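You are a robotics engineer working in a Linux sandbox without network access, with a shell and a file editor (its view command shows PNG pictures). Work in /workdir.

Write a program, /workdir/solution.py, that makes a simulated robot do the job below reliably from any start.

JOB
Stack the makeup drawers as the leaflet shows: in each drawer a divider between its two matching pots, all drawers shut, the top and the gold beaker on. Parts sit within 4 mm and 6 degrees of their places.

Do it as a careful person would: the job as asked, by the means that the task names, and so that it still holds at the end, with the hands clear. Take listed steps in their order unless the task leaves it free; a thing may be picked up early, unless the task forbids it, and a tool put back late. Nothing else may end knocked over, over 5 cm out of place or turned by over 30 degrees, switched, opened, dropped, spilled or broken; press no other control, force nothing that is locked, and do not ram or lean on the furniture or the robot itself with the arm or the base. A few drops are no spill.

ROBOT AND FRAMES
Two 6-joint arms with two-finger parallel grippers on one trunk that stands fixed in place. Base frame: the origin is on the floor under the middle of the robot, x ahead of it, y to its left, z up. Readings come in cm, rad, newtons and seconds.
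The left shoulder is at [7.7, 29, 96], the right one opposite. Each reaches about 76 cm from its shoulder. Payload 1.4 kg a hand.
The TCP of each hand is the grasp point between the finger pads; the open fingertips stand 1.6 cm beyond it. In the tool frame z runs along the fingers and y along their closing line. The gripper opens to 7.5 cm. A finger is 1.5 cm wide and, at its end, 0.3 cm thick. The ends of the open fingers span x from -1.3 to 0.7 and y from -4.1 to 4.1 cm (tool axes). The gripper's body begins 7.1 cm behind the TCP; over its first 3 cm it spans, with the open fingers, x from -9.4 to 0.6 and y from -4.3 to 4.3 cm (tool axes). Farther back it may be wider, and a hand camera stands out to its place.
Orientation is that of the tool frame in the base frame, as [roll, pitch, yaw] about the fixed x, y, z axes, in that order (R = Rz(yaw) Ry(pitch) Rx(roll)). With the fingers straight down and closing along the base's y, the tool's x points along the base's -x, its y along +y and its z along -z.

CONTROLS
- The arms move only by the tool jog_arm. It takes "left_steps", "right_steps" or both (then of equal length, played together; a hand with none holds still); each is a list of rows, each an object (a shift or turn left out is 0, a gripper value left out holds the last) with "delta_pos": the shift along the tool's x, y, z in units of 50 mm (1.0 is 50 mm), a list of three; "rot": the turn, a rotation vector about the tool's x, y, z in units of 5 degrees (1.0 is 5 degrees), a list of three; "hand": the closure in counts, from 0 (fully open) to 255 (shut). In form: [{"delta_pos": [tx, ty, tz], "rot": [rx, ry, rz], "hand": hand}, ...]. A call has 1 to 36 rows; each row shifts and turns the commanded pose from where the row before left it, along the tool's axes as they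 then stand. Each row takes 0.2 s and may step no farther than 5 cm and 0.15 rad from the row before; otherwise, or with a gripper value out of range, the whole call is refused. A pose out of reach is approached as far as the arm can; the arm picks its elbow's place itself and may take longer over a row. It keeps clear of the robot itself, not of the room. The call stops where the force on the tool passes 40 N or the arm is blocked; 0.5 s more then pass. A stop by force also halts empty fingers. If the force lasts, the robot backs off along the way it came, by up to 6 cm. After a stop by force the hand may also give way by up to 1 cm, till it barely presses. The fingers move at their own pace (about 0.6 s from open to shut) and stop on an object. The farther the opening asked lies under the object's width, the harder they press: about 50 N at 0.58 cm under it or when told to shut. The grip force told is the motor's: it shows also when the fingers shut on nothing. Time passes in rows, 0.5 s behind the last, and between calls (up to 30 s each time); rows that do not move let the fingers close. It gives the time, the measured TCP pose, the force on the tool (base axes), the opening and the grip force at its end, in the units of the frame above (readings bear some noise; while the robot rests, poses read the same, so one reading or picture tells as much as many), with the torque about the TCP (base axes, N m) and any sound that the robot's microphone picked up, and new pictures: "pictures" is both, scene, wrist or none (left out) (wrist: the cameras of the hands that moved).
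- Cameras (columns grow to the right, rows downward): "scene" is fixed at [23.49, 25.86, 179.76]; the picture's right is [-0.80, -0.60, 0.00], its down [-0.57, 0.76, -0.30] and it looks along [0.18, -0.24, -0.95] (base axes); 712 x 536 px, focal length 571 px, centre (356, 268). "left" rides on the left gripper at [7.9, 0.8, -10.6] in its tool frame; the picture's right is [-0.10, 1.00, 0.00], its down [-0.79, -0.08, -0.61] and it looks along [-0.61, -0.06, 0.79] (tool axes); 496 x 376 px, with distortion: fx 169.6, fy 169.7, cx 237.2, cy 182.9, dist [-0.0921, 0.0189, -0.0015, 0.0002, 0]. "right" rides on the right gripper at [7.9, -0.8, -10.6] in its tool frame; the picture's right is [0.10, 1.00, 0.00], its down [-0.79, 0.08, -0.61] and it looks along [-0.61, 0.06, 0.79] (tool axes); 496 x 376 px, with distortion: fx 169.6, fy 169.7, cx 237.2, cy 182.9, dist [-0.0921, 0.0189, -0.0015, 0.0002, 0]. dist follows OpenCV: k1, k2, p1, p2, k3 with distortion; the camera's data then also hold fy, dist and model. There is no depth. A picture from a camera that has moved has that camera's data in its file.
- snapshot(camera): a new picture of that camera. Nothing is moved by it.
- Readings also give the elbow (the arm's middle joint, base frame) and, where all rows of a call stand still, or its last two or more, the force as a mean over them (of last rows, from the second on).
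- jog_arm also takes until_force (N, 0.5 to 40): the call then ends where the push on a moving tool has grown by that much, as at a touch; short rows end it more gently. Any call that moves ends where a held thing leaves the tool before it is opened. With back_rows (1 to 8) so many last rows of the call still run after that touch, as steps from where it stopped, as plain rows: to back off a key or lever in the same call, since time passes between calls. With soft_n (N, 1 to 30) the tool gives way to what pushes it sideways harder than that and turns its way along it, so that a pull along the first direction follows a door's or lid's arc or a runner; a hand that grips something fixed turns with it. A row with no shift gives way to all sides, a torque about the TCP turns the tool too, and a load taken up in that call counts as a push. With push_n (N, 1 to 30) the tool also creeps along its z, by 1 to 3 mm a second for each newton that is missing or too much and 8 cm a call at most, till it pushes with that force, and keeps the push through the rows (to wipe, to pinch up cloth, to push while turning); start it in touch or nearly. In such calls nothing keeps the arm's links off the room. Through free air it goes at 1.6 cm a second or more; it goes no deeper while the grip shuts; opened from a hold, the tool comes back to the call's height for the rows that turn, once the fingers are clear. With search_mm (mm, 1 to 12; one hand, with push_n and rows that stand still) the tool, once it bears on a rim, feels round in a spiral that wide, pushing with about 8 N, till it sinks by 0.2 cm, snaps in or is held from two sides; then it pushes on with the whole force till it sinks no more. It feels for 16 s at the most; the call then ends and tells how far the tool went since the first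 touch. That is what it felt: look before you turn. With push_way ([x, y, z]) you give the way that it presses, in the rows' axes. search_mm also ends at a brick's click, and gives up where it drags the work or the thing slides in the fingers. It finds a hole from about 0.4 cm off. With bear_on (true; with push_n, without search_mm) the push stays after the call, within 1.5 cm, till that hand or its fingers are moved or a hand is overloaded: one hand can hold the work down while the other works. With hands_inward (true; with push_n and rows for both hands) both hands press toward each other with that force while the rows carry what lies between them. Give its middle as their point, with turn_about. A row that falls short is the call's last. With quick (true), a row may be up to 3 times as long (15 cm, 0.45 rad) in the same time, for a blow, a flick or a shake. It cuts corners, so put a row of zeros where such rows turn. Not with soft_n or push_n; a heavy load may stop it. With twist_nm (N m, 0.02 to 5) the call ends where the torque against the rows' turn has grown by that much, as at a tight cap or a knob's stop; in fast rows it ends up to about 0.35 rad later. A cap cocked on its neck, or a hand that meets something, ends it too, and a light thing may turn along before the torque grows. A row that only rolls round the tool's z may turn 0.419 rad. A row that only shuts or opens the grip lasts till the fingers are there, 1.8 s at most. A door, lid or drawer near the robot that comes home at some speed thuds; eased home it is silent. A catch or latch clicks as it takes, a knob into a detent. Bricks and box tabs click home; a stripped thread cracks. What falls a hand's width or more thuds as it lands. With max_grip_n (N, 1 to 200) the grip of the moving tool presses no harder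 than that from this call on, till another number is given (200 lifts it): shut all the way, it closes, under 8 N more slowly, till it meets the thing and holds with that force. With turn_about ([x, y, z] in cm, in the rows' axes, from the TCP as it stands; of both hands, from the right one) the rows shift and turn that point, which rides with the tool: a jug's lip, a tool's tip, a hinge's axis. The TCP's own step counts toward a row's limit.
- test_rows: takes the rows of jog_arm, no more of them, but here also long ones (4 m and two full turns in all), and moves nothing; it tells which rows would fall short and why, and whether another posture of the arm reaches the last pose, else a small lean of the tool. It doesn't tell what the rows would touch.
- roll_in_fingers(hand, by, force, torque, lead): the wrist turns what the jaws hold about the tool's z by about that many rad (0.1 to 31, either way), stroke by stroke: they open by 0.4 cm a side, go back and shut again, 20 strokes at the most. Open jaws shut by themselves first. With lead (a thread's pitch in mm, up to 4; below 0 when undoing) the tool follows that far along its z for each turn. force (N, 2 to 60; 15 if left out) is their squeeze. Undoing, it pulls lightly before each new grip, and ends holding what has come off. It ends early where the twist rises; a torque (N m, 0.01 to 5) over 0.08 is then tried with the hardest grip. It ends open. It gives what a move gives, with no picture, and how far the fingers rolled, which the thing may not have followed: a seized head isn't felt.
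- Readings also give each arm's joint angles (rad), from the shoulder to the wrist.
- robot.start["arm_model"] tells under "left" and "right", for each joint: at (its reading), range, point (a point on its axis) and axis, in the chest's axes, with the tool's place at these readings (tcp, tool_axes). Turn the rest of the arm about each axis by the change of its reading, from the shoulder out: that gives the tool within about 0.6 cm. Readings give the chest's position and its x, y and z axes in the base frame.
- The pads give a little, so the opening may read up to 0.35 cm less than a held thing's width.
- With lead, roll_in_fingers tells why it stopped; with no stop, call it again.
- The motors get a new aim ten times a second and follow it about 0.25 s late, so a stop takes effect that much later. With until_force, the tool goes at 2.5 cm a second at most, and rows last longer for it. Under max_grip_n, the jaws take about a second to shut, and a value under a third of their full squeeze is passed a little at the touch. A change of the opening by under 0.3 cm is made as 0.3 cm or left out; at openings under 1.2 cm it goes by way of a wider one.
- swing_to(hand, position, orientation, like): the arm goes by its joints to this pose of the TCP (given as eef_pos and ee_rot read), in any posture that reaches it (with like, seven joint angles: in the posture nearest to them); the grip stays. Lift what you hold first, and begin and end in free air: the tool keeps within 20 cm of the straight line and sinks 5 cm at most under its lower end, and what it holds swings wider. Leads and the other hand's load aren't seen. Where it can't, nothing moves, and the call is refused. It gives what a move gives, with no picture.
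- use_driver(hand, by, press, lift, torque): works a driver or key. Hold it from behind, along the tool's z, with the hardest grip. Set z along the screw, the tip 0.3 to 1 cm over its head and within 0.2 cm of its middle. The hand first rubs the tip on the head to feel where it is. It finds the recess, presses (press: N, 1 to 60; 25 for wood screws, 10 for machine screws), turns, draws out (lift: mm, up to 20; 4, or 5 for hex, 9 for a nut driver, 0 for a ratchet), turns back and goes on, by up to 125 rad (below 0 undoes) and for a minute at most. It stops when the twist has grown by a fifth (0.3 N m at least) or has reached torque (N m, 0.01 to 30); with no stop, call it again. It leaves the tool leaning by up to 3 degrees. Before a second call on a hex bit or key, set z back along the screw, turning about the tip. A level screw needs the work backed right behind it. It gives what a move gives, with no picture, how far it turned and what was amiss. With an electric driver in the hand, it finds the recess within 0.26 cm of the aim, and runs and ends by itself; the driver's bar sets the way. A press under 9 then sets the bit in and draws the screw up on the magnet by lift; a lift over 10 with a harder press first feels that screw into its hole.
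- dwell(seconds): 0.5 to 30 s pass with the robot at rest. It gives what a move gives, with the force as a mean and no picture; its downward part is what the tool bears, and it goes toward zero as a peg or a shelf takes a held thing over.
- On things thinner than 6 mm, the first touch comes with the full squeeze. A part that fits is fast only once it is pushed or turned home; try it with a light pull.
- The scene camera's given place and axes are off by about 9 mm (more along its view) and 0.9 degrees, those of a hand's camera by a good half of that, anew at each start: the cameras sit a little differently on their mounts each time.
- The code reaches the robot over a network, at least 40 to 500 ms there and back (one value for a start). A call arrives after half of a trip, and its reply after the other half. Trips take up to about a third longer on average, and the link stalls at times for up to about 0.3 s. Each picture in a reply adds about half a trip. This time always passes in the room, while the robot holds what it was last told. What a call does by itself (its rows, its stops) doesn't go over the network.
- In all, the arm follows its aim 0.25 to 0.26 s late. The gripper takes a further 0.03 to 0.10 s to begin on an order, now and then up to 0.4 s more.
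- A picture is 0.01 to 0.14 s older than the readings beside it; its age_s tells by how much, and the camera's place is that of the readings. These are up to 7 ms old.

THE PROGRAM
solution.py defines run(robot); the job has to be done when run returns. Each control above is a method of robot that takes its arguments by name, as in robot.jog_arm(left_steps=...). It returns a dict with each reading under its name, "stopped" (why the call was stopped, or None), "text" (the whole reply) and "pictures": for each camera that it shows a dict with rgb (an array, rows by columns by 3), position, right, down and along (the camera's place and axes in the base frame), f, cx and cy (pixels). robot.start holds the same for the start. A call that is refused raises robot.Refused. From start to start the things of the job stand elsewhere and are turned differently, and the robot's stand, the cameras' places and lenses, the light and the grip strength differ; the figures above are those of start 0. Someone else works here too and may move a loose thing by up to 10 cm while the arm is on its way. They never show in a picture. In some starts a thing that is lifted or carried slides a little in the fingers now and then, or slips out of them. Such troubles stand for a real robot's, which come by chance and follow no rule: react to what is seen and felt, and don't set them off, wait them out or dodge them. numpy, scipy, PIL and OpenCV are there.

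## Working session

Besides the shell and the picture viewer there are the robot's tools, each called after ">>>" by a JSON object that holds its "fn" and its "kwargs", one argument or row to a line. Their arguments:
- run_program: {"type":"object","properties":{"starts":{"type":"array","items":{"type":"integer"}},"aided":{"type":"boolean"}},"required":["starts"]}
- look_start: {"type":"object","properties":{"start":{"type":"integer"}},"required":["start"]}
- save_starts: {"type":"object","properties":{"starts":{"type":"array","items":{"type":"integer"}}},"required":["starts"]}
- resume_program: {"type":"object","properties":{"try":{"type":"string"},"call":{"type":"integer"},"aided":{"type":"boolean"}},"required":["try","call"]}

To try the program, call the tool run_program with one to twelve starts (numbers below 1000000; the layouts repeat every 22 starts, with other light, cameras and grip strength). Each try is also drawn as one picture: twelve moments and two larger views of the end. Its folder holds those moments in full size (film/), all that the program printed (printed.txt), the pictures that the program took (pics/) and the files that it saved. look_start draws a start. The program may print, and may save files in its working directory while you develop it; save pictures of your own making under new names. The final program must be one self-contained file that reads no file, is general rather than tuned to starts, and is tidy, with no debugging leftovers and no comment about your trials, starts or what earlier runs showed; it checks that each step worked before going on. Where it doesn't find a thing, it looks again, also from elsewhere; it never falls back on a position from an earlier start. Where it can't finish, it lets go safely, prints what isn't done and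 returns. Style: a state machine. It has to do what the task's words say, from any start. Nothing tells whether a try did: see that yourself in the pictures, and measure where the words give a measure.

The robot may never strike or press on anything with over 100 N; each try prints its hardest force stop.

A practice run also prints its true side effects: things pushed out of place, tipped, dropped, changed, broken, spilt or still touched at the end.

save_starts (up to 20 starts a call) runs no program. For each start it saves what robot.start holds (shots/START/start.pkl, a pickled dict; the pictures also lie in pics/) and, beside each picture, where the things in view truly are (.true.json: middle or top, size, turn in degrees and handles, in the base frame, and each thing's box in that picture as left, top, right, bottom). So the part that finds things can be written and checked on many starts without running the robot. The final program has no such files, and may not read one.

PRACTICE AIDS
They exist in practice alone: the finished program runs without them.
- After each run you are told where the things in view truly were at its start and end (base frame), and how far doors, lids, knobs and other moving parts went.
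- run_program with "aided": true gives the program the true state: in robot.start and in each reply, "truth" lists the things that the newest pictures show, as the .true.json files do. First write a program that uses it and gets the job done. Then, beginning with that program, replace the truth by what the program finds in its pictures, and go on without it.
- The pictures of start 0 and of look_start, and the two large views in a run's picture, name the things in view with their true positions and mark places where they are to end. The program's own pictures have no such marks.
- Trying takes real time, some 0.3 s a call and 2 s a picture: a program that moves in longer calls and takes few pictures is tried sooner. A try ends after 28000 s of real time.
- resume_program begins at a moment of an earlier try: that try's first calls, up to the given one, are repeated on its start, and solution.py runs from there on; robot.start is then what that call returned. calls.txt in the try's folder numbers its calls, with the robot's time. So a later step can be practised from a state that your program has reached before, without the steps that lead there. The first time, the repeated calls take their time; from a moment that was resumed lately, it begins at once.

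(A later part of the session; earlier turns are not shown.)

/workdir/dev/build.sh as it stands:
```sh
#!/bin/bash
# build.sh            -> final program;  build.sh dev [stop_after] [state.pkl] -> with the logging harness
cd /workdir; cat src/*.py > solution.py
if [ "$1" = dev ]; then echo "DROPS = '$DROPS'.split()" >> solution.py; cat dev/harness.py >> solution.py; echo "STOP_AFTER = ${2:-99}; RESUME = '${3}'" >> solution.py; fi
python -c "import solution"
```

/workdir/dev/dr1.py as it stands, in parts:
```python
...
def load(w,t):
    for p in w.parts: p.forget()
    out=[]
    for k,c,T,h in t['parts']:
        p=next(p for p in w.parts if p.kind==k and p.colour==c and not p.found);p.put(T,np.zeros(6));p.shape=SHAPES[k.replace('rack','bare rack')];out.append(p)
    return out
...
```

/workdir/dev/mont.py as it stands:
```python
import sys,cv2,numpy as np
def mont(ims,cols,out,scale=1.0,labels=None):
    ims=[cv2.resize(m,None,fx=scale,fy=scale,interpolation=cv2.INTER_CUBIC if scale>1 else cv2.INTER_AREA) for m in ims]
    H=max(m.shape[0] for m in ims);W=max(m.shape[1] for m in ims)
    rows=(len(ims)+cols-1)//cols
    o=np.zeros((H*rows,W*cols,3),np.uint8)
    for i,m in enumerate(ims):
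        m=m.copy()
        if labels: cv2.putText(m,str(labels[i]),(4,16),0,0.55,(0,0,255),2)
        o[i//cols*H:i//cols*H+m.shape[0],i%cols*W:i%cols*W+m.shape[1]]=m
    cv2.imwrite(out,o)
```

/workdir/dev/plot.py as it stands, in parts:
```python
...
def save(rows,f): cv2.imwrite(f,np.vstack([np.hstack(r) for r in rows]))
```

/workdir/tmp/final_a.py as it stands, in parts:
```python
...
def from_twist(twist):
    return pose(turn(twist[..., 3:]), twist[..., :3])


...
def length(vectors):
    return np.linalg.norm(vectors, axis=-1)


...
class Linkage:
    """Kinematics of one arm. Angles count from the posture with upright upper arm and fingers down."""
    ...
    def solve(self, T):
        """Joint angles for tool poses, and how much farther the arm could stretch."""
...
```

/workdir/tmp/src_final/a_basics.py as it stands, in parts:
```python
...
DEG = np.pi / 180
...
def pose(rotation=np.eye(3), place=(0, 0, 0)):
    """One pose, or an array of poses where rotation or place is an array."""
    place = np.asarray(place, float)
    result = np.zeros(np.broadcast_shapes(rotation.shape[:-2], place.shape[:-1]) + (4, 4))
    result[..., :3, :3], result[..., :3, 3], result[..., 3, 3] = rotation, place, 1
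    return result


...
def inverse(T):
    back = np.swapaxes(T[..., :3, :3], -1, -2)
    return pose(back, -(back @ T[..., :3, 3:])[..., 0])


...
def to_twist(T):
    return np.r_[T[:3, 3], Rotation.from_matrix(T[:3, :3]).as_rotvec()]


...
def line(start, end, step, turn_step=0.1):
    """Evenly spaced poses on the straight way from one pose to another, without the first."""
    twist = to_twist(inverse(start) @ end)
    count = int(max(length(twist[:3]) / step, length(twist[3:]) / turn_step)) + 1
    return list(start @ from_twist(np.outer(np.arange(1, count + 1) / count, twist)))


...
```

View /workdir/tmp/s.png

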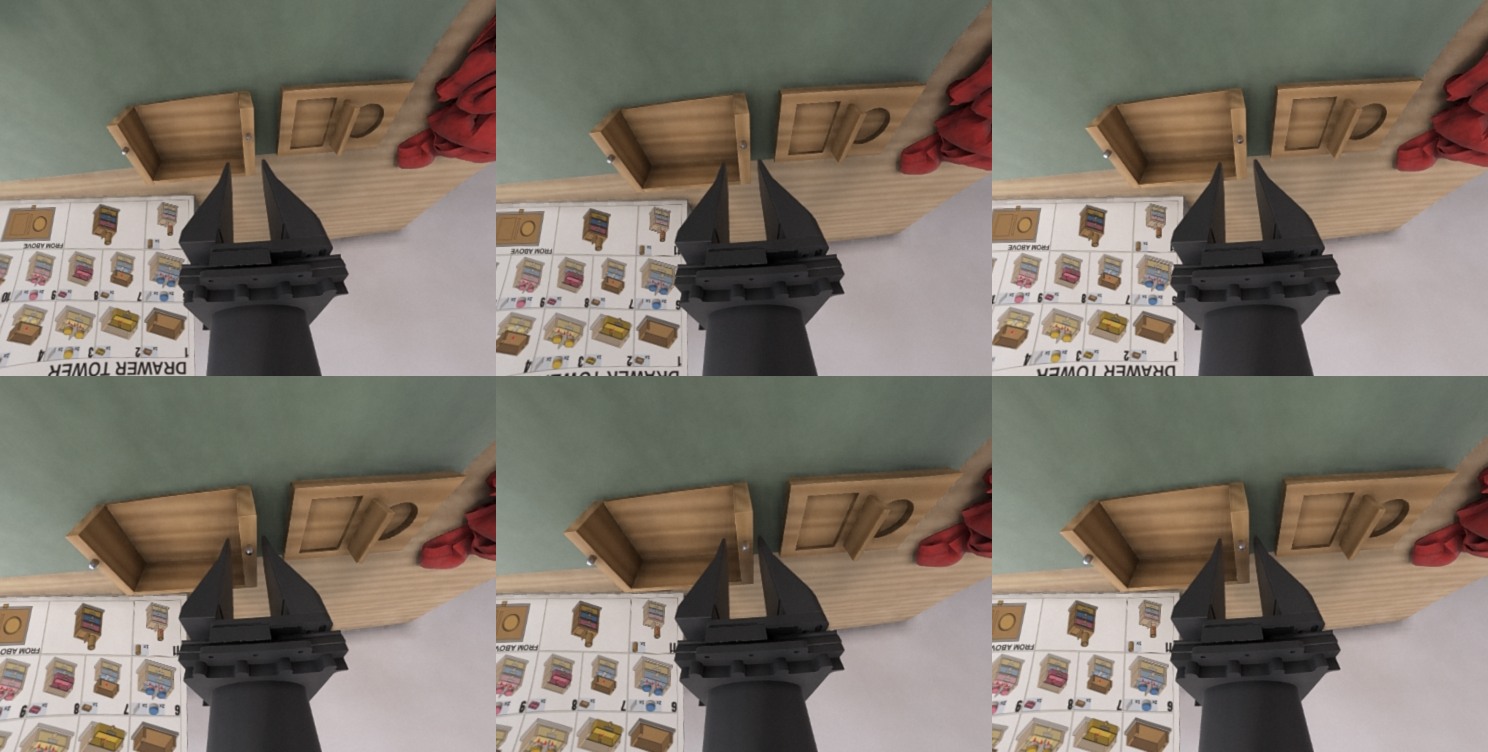

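```bash
cd /workdir; cat > /tmp/p.py <<'E'
import json,glob,sys,numpy as np
from scipy.spatial.transform import Rotation as R
ax=np.array([[-0.10, 1.00, 0.00],[-0.79, -0.08, -0.61],[-0.61, -0.06, 0.79]]).T
u,s,v=np.linalg.svd(ax); ax=u@v
for f in sorted(glob.glob(f'runs/{sys.argv[1]}/pics/*_left.json'))[int(sys.argv[2]):int(sys.argv[3])]:
    d=json.load(open(f)); C=np.array([d['right'],d['down'],d['along']]).T
    Rt=C@ax.T; p=np.array(d['position'])-Rt@np.array([7.9,.8,-10.6])
    print(f[-13:-10],p.round(2),R.from_matrix(Rt@np.diag([-1,1,-1.])).as_euler('xyz',degrees=True).round(1))
E
python /tmp/p.py 034_start4407 -36 999; echo;  python /tmp/p.py 033_start4407 -58 -27
```

```text
116 [39.18 27.83 81.4 ] [-4.3  4.5 92.7]
117 [38.96 28.84 79.48] [-3.1 25.7 92.2]
119 [38.89 28.65 78.66] [-3.3 26.1 92.3]
121 [38.84 28.69 82.86] [-4.  26.2 92.3]
122 [39.23 27.7  84.07] [ -4.7 -10.8  94.8]
123 [39.48 27.85 81.95] [ -5.  -10.3  95.6]
124 [39.4  27.67 78.47] [ -4.8 -10.7  95.3]
127 [39.2  27.8  81.74] [ -4.  -10.8  95.2]
129 [38.61 -7.13 89.82] [   3.8  -13.4 -101.8]
130 [38.16 -7.41 86.36] [   3.3  -13.5 -102.6]
131 [38.23 -7.43 86.  ] [   3.6  -13.5 -102.6]
132 [38.12 -7.29 86.03] [   3.1  -13.5 -102.5]
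134 [38.16 -7.36 84.89] [   3.4  -13.5 -102.5]
136 [38.2  -7.15 88.97] [   3.7  -13.5 -102.5]
137 [38.18  9.97 83.81] [  2.7 -21.  -88.8]
138 [38.08  9.79 81.71] [  3.  -21.2 -89. ]
139 [38.03  9.74 78.24] [  3.  -21.1 -89. ]
142 [38.04 10.04 81.48] [  2.4 -20.8 -88.5]
143 [29.05 -7.52 93.93] [   2.7  -22.5 -102.6]
144 [29.07 -7.43 90.65] [   3.1  -26.7 -102.8]
145 [29.26 -7.41 90.58] [   3.3  -27.4 -102.5]
146 [29.06 -7.65 87.91] [   3.5  -23.1 -102.5]
148 [29.19 -7.71 84.94] [   3.6  -22.5 -102.2]
149 [29.78 -7.71 84.96] [   3.6  -22.3 -101.9]
151 [29.86 -7.73 89.03] [   3.7  -22.2 -101.9]
197 [53.12 18.5  84.1 ] [ -1.2 -14.4   2.8]
198 [53.2  18.18 81.95] [ -1.6 -14.6   2.6]
199 [53.24 18.08 78.5 ] [ -1.4 -14.5   2.5]
200 [53.32 18.3  78.85] [ -1.5 -14.4   2.8]
202 [53.01 18.34 81.95] [ -1.1 -13.7   2.6]
203 [35.22 -0.27 94.93] [ -2.7 -14.9 -10.9]
205 [35.27 -0.26 91.18] [ -3.1 -14.7 -10.7]
206 [35.33 -0.25 90.62] [ -3.1 -14.7 -10.6]
207 [35.34 -0.14 90.62] [ -3.4 -14.4 -10.5]
208 [35.31 -0.31 89.45] [ -3.2 -14.2 -10.7]
210 [35.52 -0.46 93.67] [ -3.3 -14.6 -10.7]

130 [34.08 -7.41 89.73] [  4.1  -0.9 -86.8]
131 [35.64 -9.52 90.9 ] [  7.4  -6.1 -87. ]
134 [43.3  -8.02 82.13] [ 0.3 32.6 63.3]
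135 [43.9  -8.21 80.84] [-1.2 32.9 62.7]
136 [44.26 -8.4  80.3 ] [-2.9 33.2 61.6]
138 [44.1  -8.45 84.31] [-2.9 33.2 61.5]
139 [ 42.32 -12.36  85.22] [-4.2 12.9 63. ]
141 [ 42.24 -12.48  82.57] [-3.8 12.8 63. ]
142 [ 42.36 -12.54  79.58] [-3.7 13.  63.1]
144 [ 42.05 -12.25  82.36] [-2.4 12.7 63.2]
145 [ 39.26 -12.78  87.42] [-12.4  -7.7  -0.2]
146 [ 39.17 -12.54  87.67] [-11.8  -8.5  -2.9]
147 [34.2  -2.02 90.48] [  5.3   7.5 -88.4]
148 [33.51 -2.13 86.18] [  4.    8.2 -86.8]
150 [33.46 -2.13 85.55] [  3.6   8.2 -87. ]
151 [33.58 -2.2  85.44] [  3.7   8.2 -86.5]
152 [33.52 -2.25 85.4 ] [  3.4   7.9 -86.2]
153 [33.61 -2.21 85.4 ] [  3.7   8.1 -86.1]
154 [33.54 -2.34 85.44] [  3.5   8.4 -86.2]
155 [33.53 -2.4  84.18] [  3.3   8.2 -86.1]
157 [33.89 -1.69 89.71] [  4.4   7.9 -89. ]
158 [39.31  9.62 84.69] [  2.8 -12.3 -89.5]
159 [39.38  9.51 82.54] [  3.1 -12.4 -89.9]
161 [39.39  9.42 82.67] [  3.2 -12.5 -90.1]
162 [39.16  9.32 82.68] [  4.  -12.7 -89.6]
163 [38.97  9.31 82.57] [  3.9 -12.8 -89.1]
164 [38.38  9.63 78.25] [  3.2 -12.2 -88.8]
165 [38.42  9.56 78.61] [  3.4 -12.4 -88.7]
166 [38.51  9.49 78.63] [  3.6 -12.5 -88.7]
167 [39.09  9.54 83.03] [  4.  -12.8 -89.1]
229 [53.59 17.78 85.02] [ -0.8 -13.6   2.6]
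```

```bash
cd /workdir; python /tmp/p.py 033_start4407 -80 -57; cat > /tmp/m.py <<'E'
from PIL import Image, ImageDraw
import sys,glob
ns=sys.argv[2:]
ims=[Image.open(glob.glob(f'runs/{sys.argv[1]}/pics/{int(n):03d}_*.png')[0]).convert('RGB').resize((372,282)) for n in ns]
W,H=ims[0].size
M=Image.new('RGB',(W*4,H*((len(ns)+3)//4)))
for i,im in enumerate(ims):
    ImageDraw.Draw(im).text((4,4),ns[i],fill=(255,255,0)); M.paste(im,((i%4)*W,(i//4)*H))
M.save('tmp/s.png')
E
ls runs/033_start4407/pics | grep png | sed -n '75,105p' | tr '\n' ' '; cat runs/033_start4407/printed.txt
```

```text
010 [ 39.68 -15.24  92.32] [ -0.9 -34.4 -46.1]
012 [26.22  7.68 91.31] [ -3.6 -15.3   3.7]
014 [50.83 33.86 91.61] [ -3.4 -16.   54.8]
028 [38.15  7.99 91.86] [ -4.9 -33.3   6.3]
037 [26.04 41.62 91.21] [  2.1 -15.    3.3]
038 [56.77 41.21 92.15] [ -5.4 -33.9  56.2]
040 [56.71 16.4  92.22] [ -5.9 -33.8  32. ]
060 [38.3  28.63 83.52] [  3.6  -9.7 -87.7]
062 [37.94 28.05 81.46] [  3.6 -10.  -88.5]
063 [37.89 27.95 78.07] [  3.5 -10.  -88.7]
065 [37.61 28.08 81.38] [  3.   -9.9 -88.8]
066 [24.63 -8.94 89.16] [  1.5 -14.7 -86.6]
068 [24.91 -9.34 85.98] [  1.7 -19.8 -86.4]
069 [24.95 -9.21 85.87] [  2.1 -19.6 -86.5]
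070 [24.74 -9.33 83.11] [  2.  -14.7 -86.8]
072 [24.84 -9.49 80.41] [  2.  -14.3 -86.7]
073 [25.43 -9.43 80.46] [  1.9 -14.4 -86.5]
075 [25.4  -9.26 84.51] [  1.7 -14.3 -86.7]
123 [23.25 16.11 84.28] [  5.3 -15.7 -66.8]
125 [23.25 15.69 82.26] [  5.6 -16.4 -67.4]
126 [23.16 15.63 78.82] [  5.7 -16.  -67.6]
128 [22.97 15.86 81.57] [  5.5 -16.  -67.4]
130 [34.08 -7.41 89.73] [  4.1  -0.9 -86.8]
121_right.png 123_left.png 125_left.png 126_left.png 128_left.png 130_left.png 131_left.png 134_left.png 135_left.png 136_left.png 138_left.png 139_left.png 141_left.png 142_left.png 144_left.png 145_left.png 146_left.png 147_left.png 148_left.png 150_left.png 151_left.png 152_left.png 153_left.png 154_left.png 155_left.png 157_left.png 158_left.png 159_left.png 161_left.png 162_left.png 163_left.png Not done: wood frame at 10 cm, pink drawer at 11 cm, white divider at 11 cm, pink pot at 11 cm, pink pot at 11 cm, wood top at 15 cm, gold beaker at 16 cm
```

```bash
cd /workdir; python /tmp/m.py 033_start4407 126 128 130 131 134 135 136 138 139 141 142 144 145 146 147 148
```

```text
(no output)
```

View /workdir/tmp/s.png

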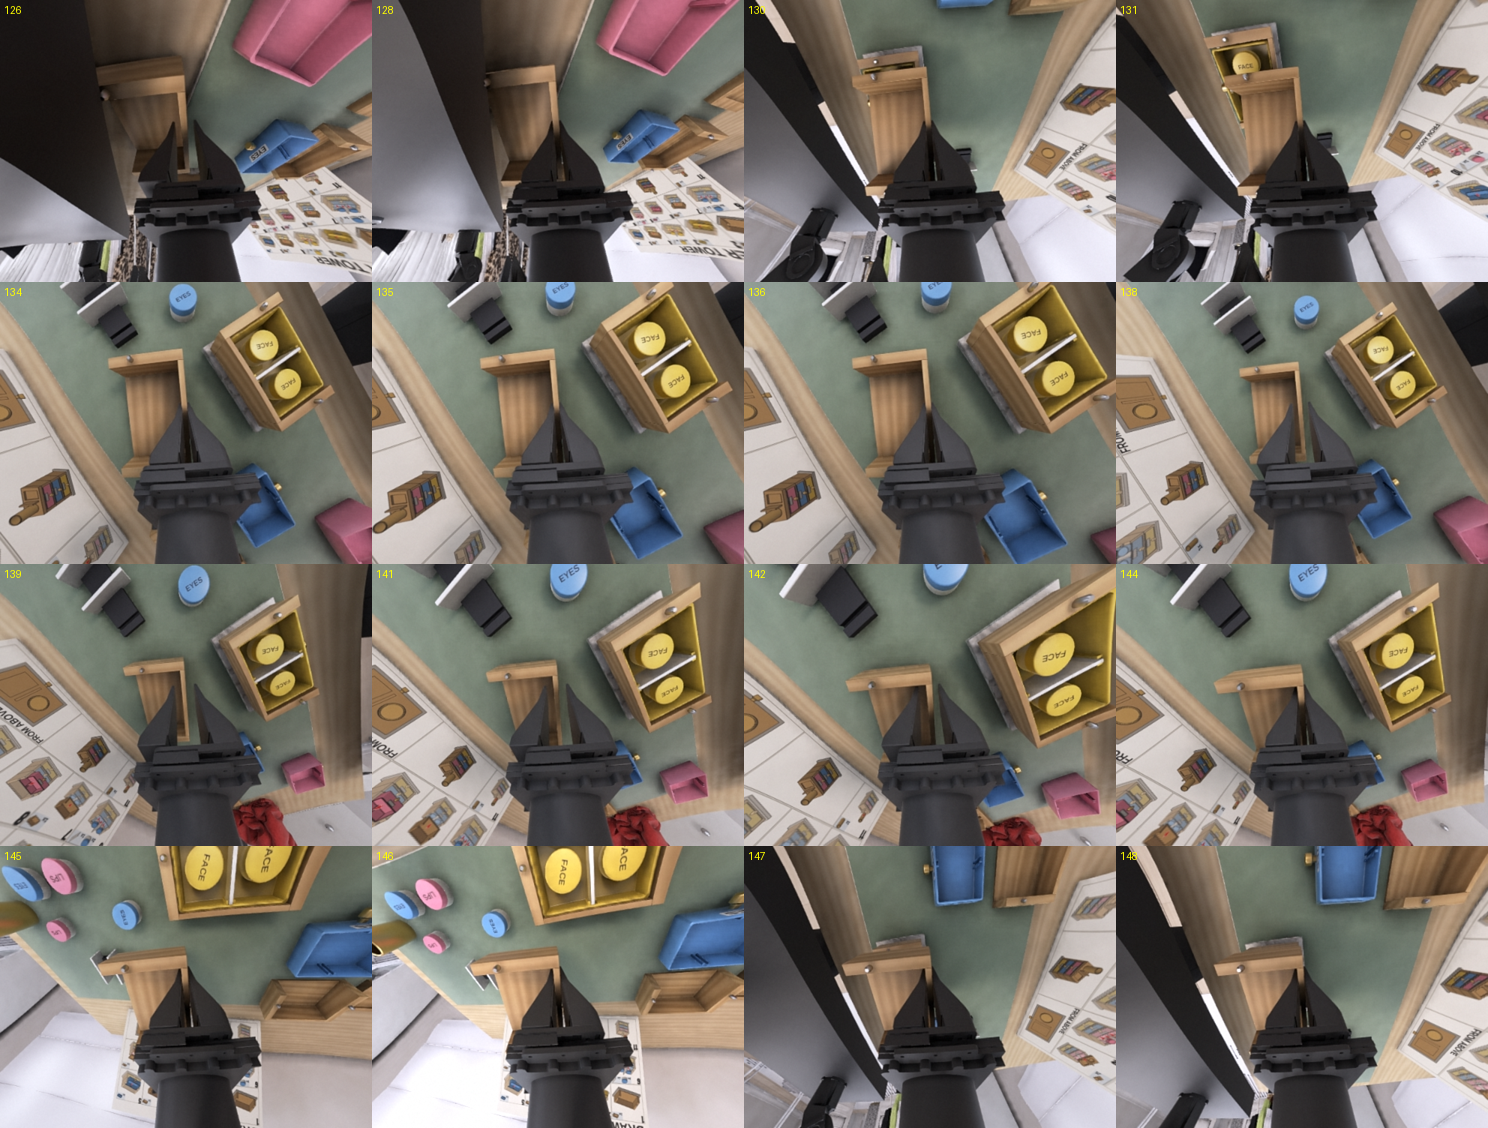

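```bash
cd /workdir; awk '{printf "%s:%.1f%s ", $1, $2-p, ($4=="jog_arm"?"":"S"); p=$2}' runs/033_start4407/calls.txt | cut -c1-1500; echo; ls runs/033_start4407/pics | grep png | sed -E 's/_(.).*/\1/' | head -110 | tr '\n' ' '; cat dev/harness.py
```

```text
1:9.2 2:4.5 3:0.5S 4:9.2 5:6.7 6:4.8 7:7.9 8:6.3 9:6.3 10:5.6 11:5.2 12:6.7 13:4.1 14:3.9 15:6.3 16:0.2S 17:6.4 18:6.0 19:3.6 20:6.1 21:6.3 22:3.6 23:5.7 24:5.1 25:6.8 26:3.6 27:9.4 28:2.1 29:2.7 30:1.6 31:2.5 32:2.5 33:8.4 34:2.2 35:3.3 36:1.4 37:2.6 38:6.9 39:5.6 40:2.0 41:2.7 42:2.4 43:2.5 44:7.0 45:2.7 46:1.5 47:7.9 48:3.9 49:2.3 50:1.5 51:2.8 52:7.6 53:5.4 54:1.8 55:2.5 56:2.3 57:2.6 58:5.2 59:2.9 60:1.6 61:7.6 62:2.6 63:2.3 64:1.5 65:2.8 66:5.9 67:2.1 68:2.6 69:2.3 70:2.3 71:5.5 72:2.4 73:5.9 74:2.2 75:1.9 76:1.5 77:2.8 78:5.0 79:2.0 80:2.6 81:2.3 82:2.5 83:5.1 84:2.4 85:6.1 86:2.0 87:1.5 88:2.3 89:1.5 90:2.6 91:6.4 92:5.0 93:2.0 94:2.5 95:1.9 96:2.5 97:8.6 98:1.7 99:2.2 100:8.6 101:1.5 102:2.2 103:3.1 104:1.6 105:2.6 106:4.1 107:2.0 108:2.4 109:2.0 110:2.3 111:4.8 112:1.3 113:6.3 114:3.4 115:1.7 116:1.5 117:1.6 118:1.5 119:1.5 120:4.9 121:1.7 122:2.8 123:5.0 124:2.2 125:1.7 126:1.7 127:1.7 128:2.9 129:1.5 130:1.5 131:3.1 132:6.5 133:7.8 134:2.0 135:1.5 136:2.6 137:2.4 138:2.5 139:6.7 140:2.7 141:1.6 142:7.7 143:3.9 144:1.9 145:1.5 146:2.6 147:6.0 148:1.9 149:2.5 150:1.7 151:2.4 152:5.5 153:2.9 154:1.6 155:7.5 156:2.6 157:2.3 158:1.6 159:2.7 160:5.4 161:1.8 162:2.7 163:2.4 164:2.5 165:5.7 166:2.5 167:1.5 168:5.9 169:2.2 170:1.5 171:2.1 172:1.4 173:2.7 174:6.2 175:2.0 176:2.6 177:2.1 178:2.5 179:5.6 180:2.5 181:6.1 182:2.2 183:2.3 184:1.5 185:2.7 186:6.2 187:6.2 188:2.0 189:1.6 190:1.7 191:1.6 192:3.1 193:1.7 194:1.9 195:3.0 196:4.2 197:2.1 198:2.6 199:1.6 200:1.5 201:3.

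000l 000r 000s 001l 003r 004s 005r 009l 010l 012l 014l 018r 020r 022r 023r 027s 028l 032r 033r 037l 038l 040l 043r 044r 046r 047r 049r 051r 052r 054r 055r 057r 060l 062l 063l 065l 066l 068l 069l 070l 072l 073l 075l 078r 079r 080r 082r 084r 085r 086r 087r 089r 090r 092r 093r 095r 096r 098r 099r 100r 102r 103r 104r 106r 107r 109r 110r 112r 113r 114r 115r 117r 118r 119r 121r 123l 125l 126l 128l 130l 131l 134l 135l 136l 138l 139l 141l 142l 144l 145l 146l 147l 148l 150l 151l 152l 153l 154l 155l 157l 158l 159l 161l 162l 163l 164l 165l 166l 167l 169r 
# ======== development only
import pickle, traceback, os, time as _time
np.set_printoptions(precision=2, suppress=True, linewidth=220)
def tilt_of(T): return np.arccos(np.clip(T[2, 2], -1, 1))
class Rec:
    def __init__(s, robot): s.r = robot; s.start = robot.start; s.Refused = robot.Refused; s.n = 0; s.pics = 0; s.last = robot.start; s.calls = []
    def __getattr__(s, name):
        if name.startswith('__'): raise AttributeError(name)
        def call(**k):
            r = getattr(s.r, name)(**k); s.n += 1; s.last = r
            s.calls.append((s.n, name, k, {a: b for a, b in r.items() if a not in ('pictures', 'truth')}))
            if r.get('stopped'): LOG('   STOPPED', r['stopped'])
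            if r.get('sound') or 'sound' in r.get('text', '') or 'heard' in r.get('text', ''): LOG('   SOUND', [l for l in r['text'].split('\n') if 'sound' in l or 'heard' in l])
            return r
        return call
_out = None; JOB = None; REC = None; TRACE = []
def LOG(*a): print(*a, file=_out, flush=True)
def _truth(reply):
    H = dict(base=3.3, frame=2.7, top=1.9, drawer=1.8, divider=1.55, pot=1.35, beaker=3.5); o = []
    for t in reply.get('truth', []):
        k = t['name'].split()[-1]
        if k in H: o.append((k, pose(spin(Z, t['yaw'] * DEG), t['centre']) @ shift(0, .8 * (k == 'drawer'), -H[k]), t['tilt']))
    return o
def _snap(tag, view, eye, reply, cam):
    cv2.imwrite(f'v{REC.n:04d}.jpg', reply['pictures'][cam]['rgb'][..., ::-1], [1, 97])
    TRACE.append(dict(n=REC.n, tag=tag, eye=eye, pic={k: v for k, v in reply['pictures'][cam].items() if k != 'rgb'}, covered=np.packbits(view.covered), truth=reply.get('truth'),
                      parts=[(p.kind, p.colour, p.pose, isinstance(p.holder, Arm)) for p in JOB.world.known()]))
_look = World.look
def look(self, arm, reply):
    view, m = _look(self, arm, reply); j = JOB; s = f" #{REC.n} {STATE[:7]} {arm.side[0]} w{arm.opening:.2f} Fz{reply[arm.side + '_contact_force'][2]:.0f} off{arm.reading[2, 3] - arm.aim[2, 3]:.1f}"
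    f = lambda T: '%.1f %.1f %.1f/%.1f %.1f %.1f' % (*to_twist(T)[:3] * 10, *to_twist(T)[3:] / DEG)
    try:
        p = j.plan.part
        if STATE in ('approach', 'grasp') and not arm.held: s += ' T@g ' + f(inverse(p.pose) @ arm.tool @ inverse(j.plan.grip) if 0 else inverse(p.pose @ shift(*j.plan.grip[:3, 3])) @ arm.tool @ inverse(pose(j.plan.grip[:3, :3])))
        elif STATE not in ('survey', 'find_again', 'find_dropped'):
            s += ' P@g ' + f(inverse(j.target()) @ p.pose)
            if arm.held and STATE in ('lift', 'bring', 'back_out', 'recover'): s += ' hand ' + f(p.relative @ j.plan.grip)
            tr = _truth(reply)
            if tr and j.step.support and j.plan.spot is None:
                near = lambda q: min([t for t in tr if t[0] == q.kind], key=lambda t: length(t[1][:3, 3] - q.pose[:3, 3] - ZOFF[0]))
                a, b = near(p), near(j.step.support.part); ZOFF[0] = b[1][:3, 3] - j.step.support.part.pose[:3, 3]; E = inverse(b[1] @ j.step.seat) @ a[1]
                s += ' TRUE %.1f %.1f %.1f' % tuple(E[:3, 3] * 10) + f" {yaw_of(E) / DEG:.0f} t{a[2]}"
    except Exception: pass
    LOG(s, '|', ' '.join(f'{q.kind[:2]}{"*" * (j.plan is not None and q is j.plan.part)}{x * 100:.0f}' for q, x in m.items() if x is not None and (STATE == 'survey' or x < .35 or j.plan and q is j.plan.part or j.step and j.step.support and q is j.step.support.part)))
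    _snap(STATE, view, arm.camera()[0], reply, arm.side)
    return view, m
World.look = look; ZOFF = [np.zeros(3)]
_cd = World.check_drawer
def _check_drawer(self, view, camera, d, m):
    a = d.rest; _cd(self, view, camera, d, m)
    if d.rest is not a: LOG('DRAWER_OUT', d.relative[1, 3].round(2))
World.check_drawer = _check_drawer
_init = Stopped.__init__
Stopped.__init__ = lambda s, *a: (_init(s, *a), LOG('   RAISED', str(a[0])[:40]))[0]
if DROPS:
    _leaflet = leaflet
    leaflet = lambda: [s for s in _leaflet() if s.kind not in ('pot', 'divider')]
    _play = Arm.play; _dropped = set(); _rng = np.random.default_rng()
    def _play2(self, aims, **o):
        if STATE == 'bring' and self.held and self.held not in _dropped and self.held.kind in DROPS:
            _dropped.add(self.held); k = int(_rng.integers(4, min(12, len(aims) - 2))); jog = REC.r.jog_arm; LOG('FORCED_DROP', k, len(aims))
            def hack(**kw):
                kw[self.side + '_steps'][k]['hand'] = int(255 * max(0, 1 - (self.opening + 1.5) / 7.5)); return jog(**kw)
            REC.jog_arm = lambda **kw: (hack(**kw), setattr(REC, 'n', REC.n + 1))[0]
            try: _play(self, aims[:k + 3])
            finally: del REC.jog_arm
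            raise Stopped('forced drop')
        return _play(self, aims, **o)
    Arm.play = _play2
def _save(name, state):
    JOB.robot = JOB.world.robot = None
    for a in JOB.world.arms: a.robot = None
    pickle.dump((JOB, state, REC.n), open(name, 'wb')); _attach()
def _attach():
    JOB.robot = JOB.world.robot = REC
    for a in JOB.world.arms: a.robot = REC
def run(robot):
    global _out, JOB, REC, STATE
    _out = open('log.txt', 'w'); REC = Rec(robot)
    import sys, types
    mod = sys.modules.setdefault('sol', types.ModuleType('sol'))
    for k, v in list(globals().items()):
        if isinstance(v, type) and v.__module__ == Job.__module__ and v is not Job: v.__module__ = 'sol'; setattr(mod, k, v)
    Job.__module__ = 'sol'; mod.Job = Job
    if RESUME:
        JOB, name, REC.n = pickle.load(open(RESUME, 'rb')); _attach(); state = getattr(JOB, name)
        for p in JOB.world.parts: p.shape = SHAPES[p.kind]
        for a, b in zip(JOB.steps, leaflet()): vars(a).update({k: v for k, v in vars(b).items() if k not in ('part', 'support')})
        JOB.misses = []; JOB.fewest_undone = 99; JOB.ending = False
        JOB.planner.seat_costs = {s: JOB.planner.seat_cost(s) for s in JOB.steps}
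    else:
        JOB = Job(REC); state = JOB.survey
    def traced(name, method):
        def wrapper(self):
            global STATE
            STATE = name
            if name == 'next_step':
                done = sum(s.done for s in self.steps); _save(f'state{done:02d}_{REC.n}.pkl', name)
                if done >= STOP_AFTER: raise KeyboardInterrupt
            extra = ''
            if name == 'approach':
                p = self.plan; extra = f"{self.step} {p.arm.side} at {p.part.pose[:3, 3]} lean {tilt_of(p.part.pose) / DEG:.0f} yaw {yaw_of(p.part.pose) / DEG:.0f} grip {p.grip[:3, 3]} tilt {tilt_of(p.grip @ pose(FINGERS_DOWN)) / DEG:.0f} cost {p.cost:.1f} spot {None if p.spot is None else (p.spot[:2, 3], round(yaw_of(p.spot) / DEG))}"
            if extra or name in ('recover', 'give_up', 'find_again', 'finish', 'find_dropped', 'find_tower', 'set_aside', 'let_go'): LOG(name.upper(), extra)
            return method(self)
        return wrapper
    names = list(vars(Job)); helpers = ('target', 'tool_for', 'misplacement', 'candidates')
    import inspect
    for name in names[names.index('survey'):]:
        m = vars(Job)[name]
        if inspect.isfunction(m) and name not in helpers and m.__code__.co_argcount == 1: setattr(Job, name, traced(name, m))
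    state = getattr(JOB, state.__name__); t0 = _time.process_time()
    try: JOB.run(state)
    except KeyboardInterrupt: pass
    except Exception: LOG(traceback.format_exc()); print('CRASH', traceback.format_exc()[-300:])
    LOG('end cpu', round(_time.process_time() - t0), 'site', JOB.planner.site is not None and (JOB.planner.site[:2, 3], round(yaw_of(JOB.planner.site) / DEG)))
    pickle.dump((TRACE, REC.calls), open('trace.pkl', 'wb'))
```

```bash
cd /workdir; cat > solution.py <<'E'
def run(robot):
    s = robot.start
    print(s['stopped'], '|', s['text'][:900])
    r = robot.jog_arm(left_steps=[{}] * 4)
    print(r['left_eef_pos'], r['left_ee_rot'], r['left_contact_force'], r['stopped'])
E
```

```text
(no output)
```

>>> {"fn": "resume_program", "kwargs": {
  "try": "033_start4407",
  "call": 111
}}

```text
start 4407: the program ran to its end; ended at 427 s after 1 calls; force stops 1, the hardest at 40 N; side effects: tower frame is still touched; picture: runs/035_start4407/film.png
truly, at the start (base frame, cm): drawer tower base middle [50.8, -4.6, 78.1], turned 142.0 degrees; makeup drawer middle [41.2, 30.3, 76.6], turned -91.0 degrees; drawer divider middle [44.2, -22.3, 76.7], turned -91.0 degrees; face balm pot middle [28.2, -20.9, 76.1], turned -91.0 degrees; face balm pot middle [35.1, -28.1, 76.1], turned -91.0 degrees; stacking frame middle [54.0, 12.5, 77.5], turned -91.0 degrees; makeup drawer middle [41.5, 12.8, 76.6], turned -91.0 degrees; drawer divider middle [44.1, -26.3, 76.7], turned -91.0 degrees; eye shadow pot middle [27.9, -34.9, 76.1], turned -91.0 degrees; eye shadow pot middle [34.4, -20.1, 76.1], turned 176.0 degrees; stacking frame middle [20.3, 15.0, 77.2], turned -70.0 degrees; makeup drawer middle [29.4, 30.5, 76.6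], turned -91.0 degrees; drawer divider middle [44.0, -30.3, 76.7], turned -91.0 degrees; lip balm pot middle [28.1, -27.9, 76.1], turned -91.0 degrees; lip balm pot middle [34.9, -35.1, 76.1], turned -91.0 degrees; tower top middle [54.5, 29.9, 76.7], turned -91.0 degrees
truly, at the end (base frame, cm): drawer tower base middle [30.6, -5.4, 78.1], turned -90.0 degrees; makeup drawer middle [29.5, -5.5, 78.3], turned -90.0 degrees; drawer divider middle [30.4, -5.4, 78.4], turned -90.0 degrees; face balm pot middle [30.4, -8.3, 78.2], turned -19.0 degrees; face balm pot middle [30.3, -2.5, 78.2], turned -1.0 degrees; stacking frame middle [54.0, 12.4, 77.5], turned -91.0 degrees; makeup drawer middle [41.5, 12.7, 76.6], turned -91.0 degrees; drawer divider middle [44.1, -26.3, 76.7], turned -91.0 degrees; eye shadow pot middle [27.9, -34.9, 76.1], turned -91.0 degrees; eye shadow pot middle [34.4, -20.1, 76.1], turned 176.0 degrees; stacking frame middle [42.7, -14.3, 87.3], turned -5.0 degrees; makeup drawer middle [29.4, 30.5, 76.6], turned -91.0 degrees; drawer divider middle [44.0, -30.3, 76.7], turned -91.0 degrees; lip balm pot middle [28.1, -27.9, 76.1], turned -91.0 degrees; lip balm pot middle [34.9, -35.1, 76.1], turned -91.0 degrees; tower top middle [54.5, 29.9, 76.7], turned -91.0 degrees
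stopped in row 18 (left hand): the force on the tool passed its limit at 40 N (the readings are from after the stop); the commanded pose is now the measured one | t: 425.0
left_eef_pos: [39.3, -12.86, 87.44]
left_ee_rot: [-2.924, 0.133, -3.141]
left_contact_force: [-5.1, 6.9, -4.2]
left_ft_torque: [-0.05, 0.05, 0.03]
left_width: 0.54
left_gripper_force: 42.0
left_joint angles: [0.836, 1.192, 0.0, 0.396, 1.302, 1.522, 0.827]
left_elbow: [23.81, 10.28, 105.79]
right_eef_pos: [20.16, -36.28, 95.65]
right_ee_rot: [-3.115, 0.187, 2.78]
right_contact_force: [0.6, 0.2, 0.2]
right_ft_torque: [0.01, -0.04, 0.02]
right_width: 4.93
right_gripper_force: 0.1
right_joint angles: [-0.386, -0.466, 0.0, 2.258, 1.162, 1.593, -0.024]
right_elbow: [-3.1, -26.28, 119.59]
left joints allow a turn about the tool's z of: [0.0, -1.222]
chest position: [-0.01, 0.0, 95.99]
chest axes: [[1.0, 0.0, 0.0], [0.0, 1.0, 0.0], [0.0, 0.0, 1.0]]
stops so far: 1, the hardest at 40 N
stopped in row 18 (left hand): the force on the tool passed its limit at 40 N (the readings are from af
[39.22, -12.52, 87.55] [-2.936, 0.142, 3.089] [-1.4, 2.1, -2.7] None
```

```bash
cd /workdir; cat src/a_basics.py src/b_shapes.py src/b_view.py src/c_arm.py > solution.py; cat >> solution.py <<'E'

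def run(robot):
    np.set_printoptions(precision=2, suppress=True, linewidth=200)
    class E:
        def add(s, x): return slice(0, 1)
        def fade(s, *a): pass
    s = robot.start
    if 'arm_model' not in s:
        import pickle; s0 = pickle.load(open('/workdir/shots/110/start.pkl', 'rb')) if 0 else None
    print([k for k in s if k not in ('text',)][:40])
    def P(r): return pose(Rotation.from_euler('xyz', r['left_ee_rot']).as_matrix(), r['left_eef_pos'])
    def show(tag, r, aim):
        t = to_twist(inverse(aim) @ P(r)); print(tag, P(r)[:3, 3] - aim[:3, 3], t[3:] / DEG, np.array(r['left_contact_force']), r['stopped'], r['t'])
    def go(aim, goal):
        rows = []
        for a in line(aim, goal, 1.0, 0.05):
            t = to_twist(inverse(aim) @ a); rows.append({'delta_pos': (t[:3] / 5).tolist(), 'rot': (t[3:] / DEG / 5).tolist()}); aim = a
        return robot.jog_arm(left_steps=rows), aim
    aim = P(s)
    for i in range(2): show('zero', robot.jog_arm(left_steps=[{}] * 2), aim)
    A = pose(aim[:3, :3], aim[:3, 3] + (-6, 10, 4)); B = pose(aim[:3, :3], aim[:3, 3] + (-6, 18, 2))
    r, aim = go(aim, A); show('A', r, aim)
    r, aim = go(aim, B); show('B', r, aim)
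    r, aim = go(aim, A); show('A', r, aim)
    for k in range(2):
        try:
            r = robot.swing_to(hand='left', position=aim[:3, 3].tolist(), orientation=Rotation.from_matrix(aim[:3, :3]).as_euler('xyz').tolist(), like=r['left_joint angles'])
            show('swing', r, aim)
            if k == 0: print(r['text'][-250:])
        except robot.Refused as e: print('refused', e)
        r, aim = go(aim, B); show('B', r, aim)
        r, aim = go(aim, A); show('A', r, aim)
E
python -c "import solution"
```

```text
(no output)
```

>>> {"fn": "resume_program", "kwargs": {
  "try": "033_start4407",
  "call": 111
}}

```text
start 4407: the program ran to its end; ended at 448 s after 11 calls; force stops 1, the hardest at 40 N; side effects: tower frame is still touched; picture: runs/036_start4407/film.png
truly, at the start (base frame, cm): drawer tower base middle [50.8, -4.6, 78.1], turned 142.0 degrees; makeup drawer middle [41.2, 30.3, 76.6], turned -91.0 degrees; drawer divider middle [44.2, -22.3, 76.7], turned -91.0 degrees; face balm pot middle [28.2, -20.9, 76.1], turned -91.0 degrees; face balm pot middle [35.1, -28.1, 76.1], turned -91.0 degrees; stacking frame middle [54.0, 12.5, 77.5], turned -91.0 degrees; makeup drawer middle [41.5, 12.8, 76.6], turned -91.0 degrees; drawer divider middle [44.1, -26.3, 76.7], turned -91.0 degrees; eye shadow pot middle [27.9, -34.9, 76.1], turned -91.0 degrees; eye shadow pot middle [34.4, -20.1, 76.1], turned 176.0 degrees; stacking frame middle [20.3, 15.0, 77.2], turned -70.0 degrees; makeup drawer middle [29.4, 30.5, 76.6], turned -91.0 degrees; drawer divider middle [44.0, -30.3, 76.7], turned -91.0 degrees; lip balm pot middle [28.1, -27.9, 76.1], turned -91.0 degrees; lip balm pot middle [34.9, -35.1, 76.1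], turned -91.0 degrees; tower top middle [54.5, 29.9, 76.7], turned -91.0 degrees
truly, at the end (base frame, cm): drawer tower base middle [30.6, -5.4, 78.1], turned -90.0 degrees; makeup drawer middle [29.5, -5.5, 78.3], turned -90.0 degrees; drawer divider middle [30.4, -5.4, 78.4], turned -90.0 degrees; face balm pot middle [30.4, -8.3, 78.2], turned -19.0 degrees; face balm pot middle [30.3, -2.5, 78.2], turned -1.0 degrees; stacking frame middle [54.0, 12.4, 77.5], turned -91.0 degrees; makeup drawer middle [41.5, 12.7, 76.6], turned -91.0 degrees; drawer divider middle [44.1, -26.3, 76.7], turned -91.0 degrees; eye shadow pot middle [27.9, -34.9, 76.1], turned -91.0 degrees; eye shadow pot middle [34.4, -20.1, 76.1], turned 176.0 degrees; stacking frame middle [37.5, -5.2, 91.5], turned -2.0 degrees; makeup drawer middle [29.4, 30.5, 76.6], turned -91.0 degrees; drawer divider middle [44.0, -30.3, 76.7], turned -91.0 degrees; lip balm pot middle [28.1, -27.9, 76.1], turned -91.0 degrees; lip balm pot middle [34.9, -35.1, 76.1], turned -91.0 degrees; tower top middle [54.5, 29.9, 76.7], turned -91.0 degrees
['stopped', 't', 'left_eef_pos', 'left_ee_rot', 'left_contact_force', 'left_ft_torque', 'left_width', 'left_gripper_force', 'left_joint angles', 'left_elbow', 'right_eef_pos', 'right_ee_rot', 'right_contact_force', 'right_ft_torque', 'right_width', 'right_gripper_force', 'right_joint angles', 'right_elbow', "left joints allow a turn about the tool's z of", 'chest position', 'chest axes', 'stops so far', 'stopped in row 18 (left hand)', 'pictures', 'arm_model']
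zero [-0.08  0.34  0.11] [-0.27  0.13  3.06] [-1.4  2.1 -2.7] None 426.2
zero [-0.08  0.34  0.11] [-0.27  0.13  3.06] [-1.7  1.9 -3.5] None 427.4
A [0.33 0.61 0.69] [-0.71  0.08  3.18] [ 5.9 -6.6  1. ] None 430.7
B [0.48 0.87 0.57] [-0.96  0.64  3.07] [ 3.4 -4.2 -1.4] None 433.3
A [0.07 0.91 0.77] [-0.31  0.28  3.2 ] [-3.2  3.6 -3.1] None 435.8
swing [-0.05  0.3  -0.12] [-0.56  0.42  0.04] [-3.9  4.4 -2. ] None 436.8
e: 0.1
right_joint angles: [-0.387, -0.466, 0.0, 2.257, 1.162, 1.593, -0.024]
right_elbow: [-3.1, -26.28, 119.59]
chest position: [-0.01, 0.0, 95.99]
chest axes: [[1.0, 0.0, 0.0], [0.0, 1.0, 0.0], [0.0, 0.0, 1.0]]
stops so far: 1, the hardest at 40 N
B [-0.29  0.26 -0.46] [-1.24  0.7  -0.02] [ 2.9 -2.1 -0.2] None 439.3
A [-0.15  0.32 -0.27] [-0.56  0.53  0.01] [-5.8  7.2 -3.9] None 441.8
swing [-0.15  0.32 -0.25] [-0.54  0.55  0.12] [-2.   1.8 -1.3] None 442.8
B [-0.23  0.24 -0.53] [-1.24  0.75 -0.03] [ 3.  -3.1 -1.3] None 445.3
A [-0.18  0.27 -0.31] [-0.54  0.55  0.12] [ 0.  -0.3 -1.4] None 447.9
```

```bash
cd /workdir; dev/build.sh; md5sum solution.py; cat dev/lib.py; cat > /tmp/q.py <<'E'
import sys,glob,pickle
exec(open('/workdir/dev/lib.py').read())
start=pickle.load(open(sorted(glob.glob('/workdir/shots/*/start.pkl'))[0],'rb'))
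L={s:Linkage(start,s) for s in ('left','right')}
print(L['left'].limits.round(2).tolist(), L['left'].links.round(1).tolist())
for d in sorted(glob.glob('/workdir/runs/03[02]_*')):
    tr,calls=pickle.load(open(d+'/trace.pkl','rb'))
    worst=[]; fmax=0
    for side in L:
        aim=None; prev=None
        for n,name,k,r in calls:
            if name!='jog_arm' or side+'_steps' not in k: continue
            P=pose(Rotation.from_euler('xyz',r[side+'_ee_rot']).as_matrix(),r[side+'_eef_pos'])
            fmax=max(fmax,length(np.array(r[side+'_contact_force'])))
            if prev is not None:
                A=[prev]
                for row in k[side+'_steps']: A.append(A[-1]@from_twist(np.r_[np.array(row['delta_pos'])*5,np.array(row['rot'])*5*DEG]))
                q=L[side].solve(np.array(A))[0]; dq=np.abs(np.diff(q[:,2])); e=(np.pi/2-q[1:,2]*-1) if 0 else q[1:,2]-L[side].limits[2,0]
                i=np.argmax(dq/(e+.2)); worst.append((round(float(dq[i]/(e[i]+.2)),2),round(float(dq[i]),2),round(float(e[i]),2),n))
            prev=P
    print(d[-3:],sorted(worst)[-2:],round(fmax),sum(bool(c[3].get('stopped')) for c in calls))
E
python /tmp/q.py
```

```text
069ad02b31c41cc9135e17d32bb21bd1  solution.py
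import glob,pickle,sys,os,json,time
for _f in sorted(glob.glob('/workdir/src/*.py')): exec(compile(open(_f).read(),_f,'exec'))
sys.path.insert(0,'/workdir/dev')
from mont import mont
np.set_printoptions(precision=2,suppress=True,linewidth=220)
def tilt_of(T): return np.arccos(np.clip(T[2, 2], -1, 1))
TABLE_TOP=74.
def truth_parts(things):
    out=[]
    for t in things:
        k=t['name'].split()[-1];c=t['centre']
        if k not in SHAPES: continue
        out.append((k,t['name'],pose(spin(Z,t['yaw']*DEG),c)@shift(0,.8 if k=='drawer' else 0,-t['size'][2]/2 if 0 else -dict(base=3.3,frame=2.7,top=1.9,drawer=1.8,divider=1.55,pot=1.35,beaker=3.5,rack=.6)[k]),t['tilt']))
    return out
def draw(w,view,eye,z=2,parts=None):
    im=cv2.resize(np.clip(view.image,0,255).astype(np.uint8)[...,::-1],None,fx=z,fy=z,interpolation=cv2.INTER_CUBIC)
    c=cv2.resize(view.covered,None,fx=z,fy=z,interpolation=0);im[cv2.morphologyEx(c,cv2.MORPH_GRADIENT,np.ones((2,2)))>0]=(255,0,255)
    for p in parts or w.known():
        s=w.in_sight(view,eye,p,p.pose,p.shape.points)
        for u in view.project(carry(inverse(eye)@p.pose,p.shape.points[s])): cv2.circle(im,tuple(np.round((u+.5)*z-.5).astype(int).tolist()),1,(0,0,255) if isinstance(p.holder,Arm) else (0,255,0),-1)
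    return im
def rigid(A,B):
    a,b=A.mean(0),B.mean(0);H=(A-a)[:,:2].T@(B-b)[:,:2];th=np.arctan2(H[0,1]-H[1,0],H[0,0]+H[1,1]);R=spin(Z,th);return pose(R,b-R@a)
def versus(w,tp):
    P=[p for p in w.known() if any(k==p.kind for k,*_ in tp)];Ts=[min([T for k,n,T,t in tp if k==p.kind],key=lambda T:length(T[:3,3]-p.pose[:3,3])) for p in P]
    G=rigid(np.array([p.pose[:3,3] for p in P]),np.array([T[:3,3] for T in Ts]));out={}
    for p,T in zip(P,Ts):
        M=G@p.pose;per=2*np.pi/p.shape.turns;out[p]=np.r_[M[:3,3]-T[:3,3],0 if p.kind=='pot' else ((yaw_of(M)-yaw_of(T)+per/2)%per-per/2)/DEG]
    return out
[[-3.02, 2.58], [-1.54, 2.06], [-1.54, 1.48], [-3.11, -0.03], [-1.54, 1.54], [-2.06, 2.06]] [[2.0, -0.0, 4.1], [0.0, 0.0, 26.4], [24.5, -0.0, 6.0], [0.0, 0.0, -7.4], [0.0, 0.0, 0.0], [-4.4, -0.0, -16.6]]
196 [(0.13, 0.16, 1.02, 236), (0.45, 0.25, 0.36, 228)] 16 0
197 [(0.12, 0.17, 1.19, 237), (0.13, 0.18, 1.17, 252)] 16 0
198 [(0.1, 0.14, 1.2, 176), (0.11, 0.18, 1.44, 251)] 12 0
199 [(0.11, 0.14, 1.13, 196), (0.11, 0.16, 1.28, 291)] 14 1
200 [(0.11, 0.15, 1.13, 188), (0.11, 0.17, 1.42, 295)] 16 0
201 [(0.12, 0.18, 1.29, 250), (0.18, 0.14, 0.59, 226)] 16 0
202 [(0.11, 0.16, 1.19, 268), (0.12, 0.11, 0.67, 192)] 14 0
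203 [(0.1, 0.16, 1.38, 261), (0.12, 0.19, 1.34, 274)] 17 0
204 [(0.13, 0.17, 1.16, 284), (0.14, 0.12, 0.67, 197)] 13 0
205 [(0.09, 0.14, 1.37, 250), (0.09, 0.17, 1.6, 265)] 16 0
206 [(0.11, 0.12, 0.96, 204), (0.12, 0.16, 1.14, 290)] 16 0
207 [(0.43, 0.41, 0.76, 215), (0.47, 0.19, 0.21, 214)] 16 0
208 [(0.17, 0.14, 0.65, 160), (0.38, 0.16, 0.21, 244)] 16 0
209 [(0.25, 0.16, 0.43, 192), (0.44, 0.24, 0.34, 190)] 15 0
210 [(0.28, 0.17, 0.43, 246), (0.31, 0.28, 0.71, 177)] 16 0
211 [(0.13, 0.11, 0.62, 232), (0.13, 0.18, 1.19, 255)] 12 0
212 [(0.13, 0.13, 0.83, 186), (0.13, 0.2, 1.29, 250)] 14 0
213 [(0.14, 0.16, 0.93, 187), (0.15, 0.13, 0.65, 247)] 17 0
214 [(0.15, 0.16, 0.89, 179), (0.16, 0.15, 0.73, 232)] 13 0
215 [(0.12, 0.18, 1.33, 162), (0.4, 0.22, 0.36, 180)] 14 0
216 [(0.15, 0.2, 1.08, 234), (0.38, 0.23, 0.41, 225)] 12 0
217 [(0.11, 0.15, 1.19, 168), (0.11, 0.17, 1.33, 262)] 14 0
218 [(0.24, 0.17, 0.51, 224), (0.27, 0.17, 0.44, 25)] 16 0
219 [(0.13, 0.13, 0.76, 191), (0.13, 0.14, 0.86, 232)] 17 0
```

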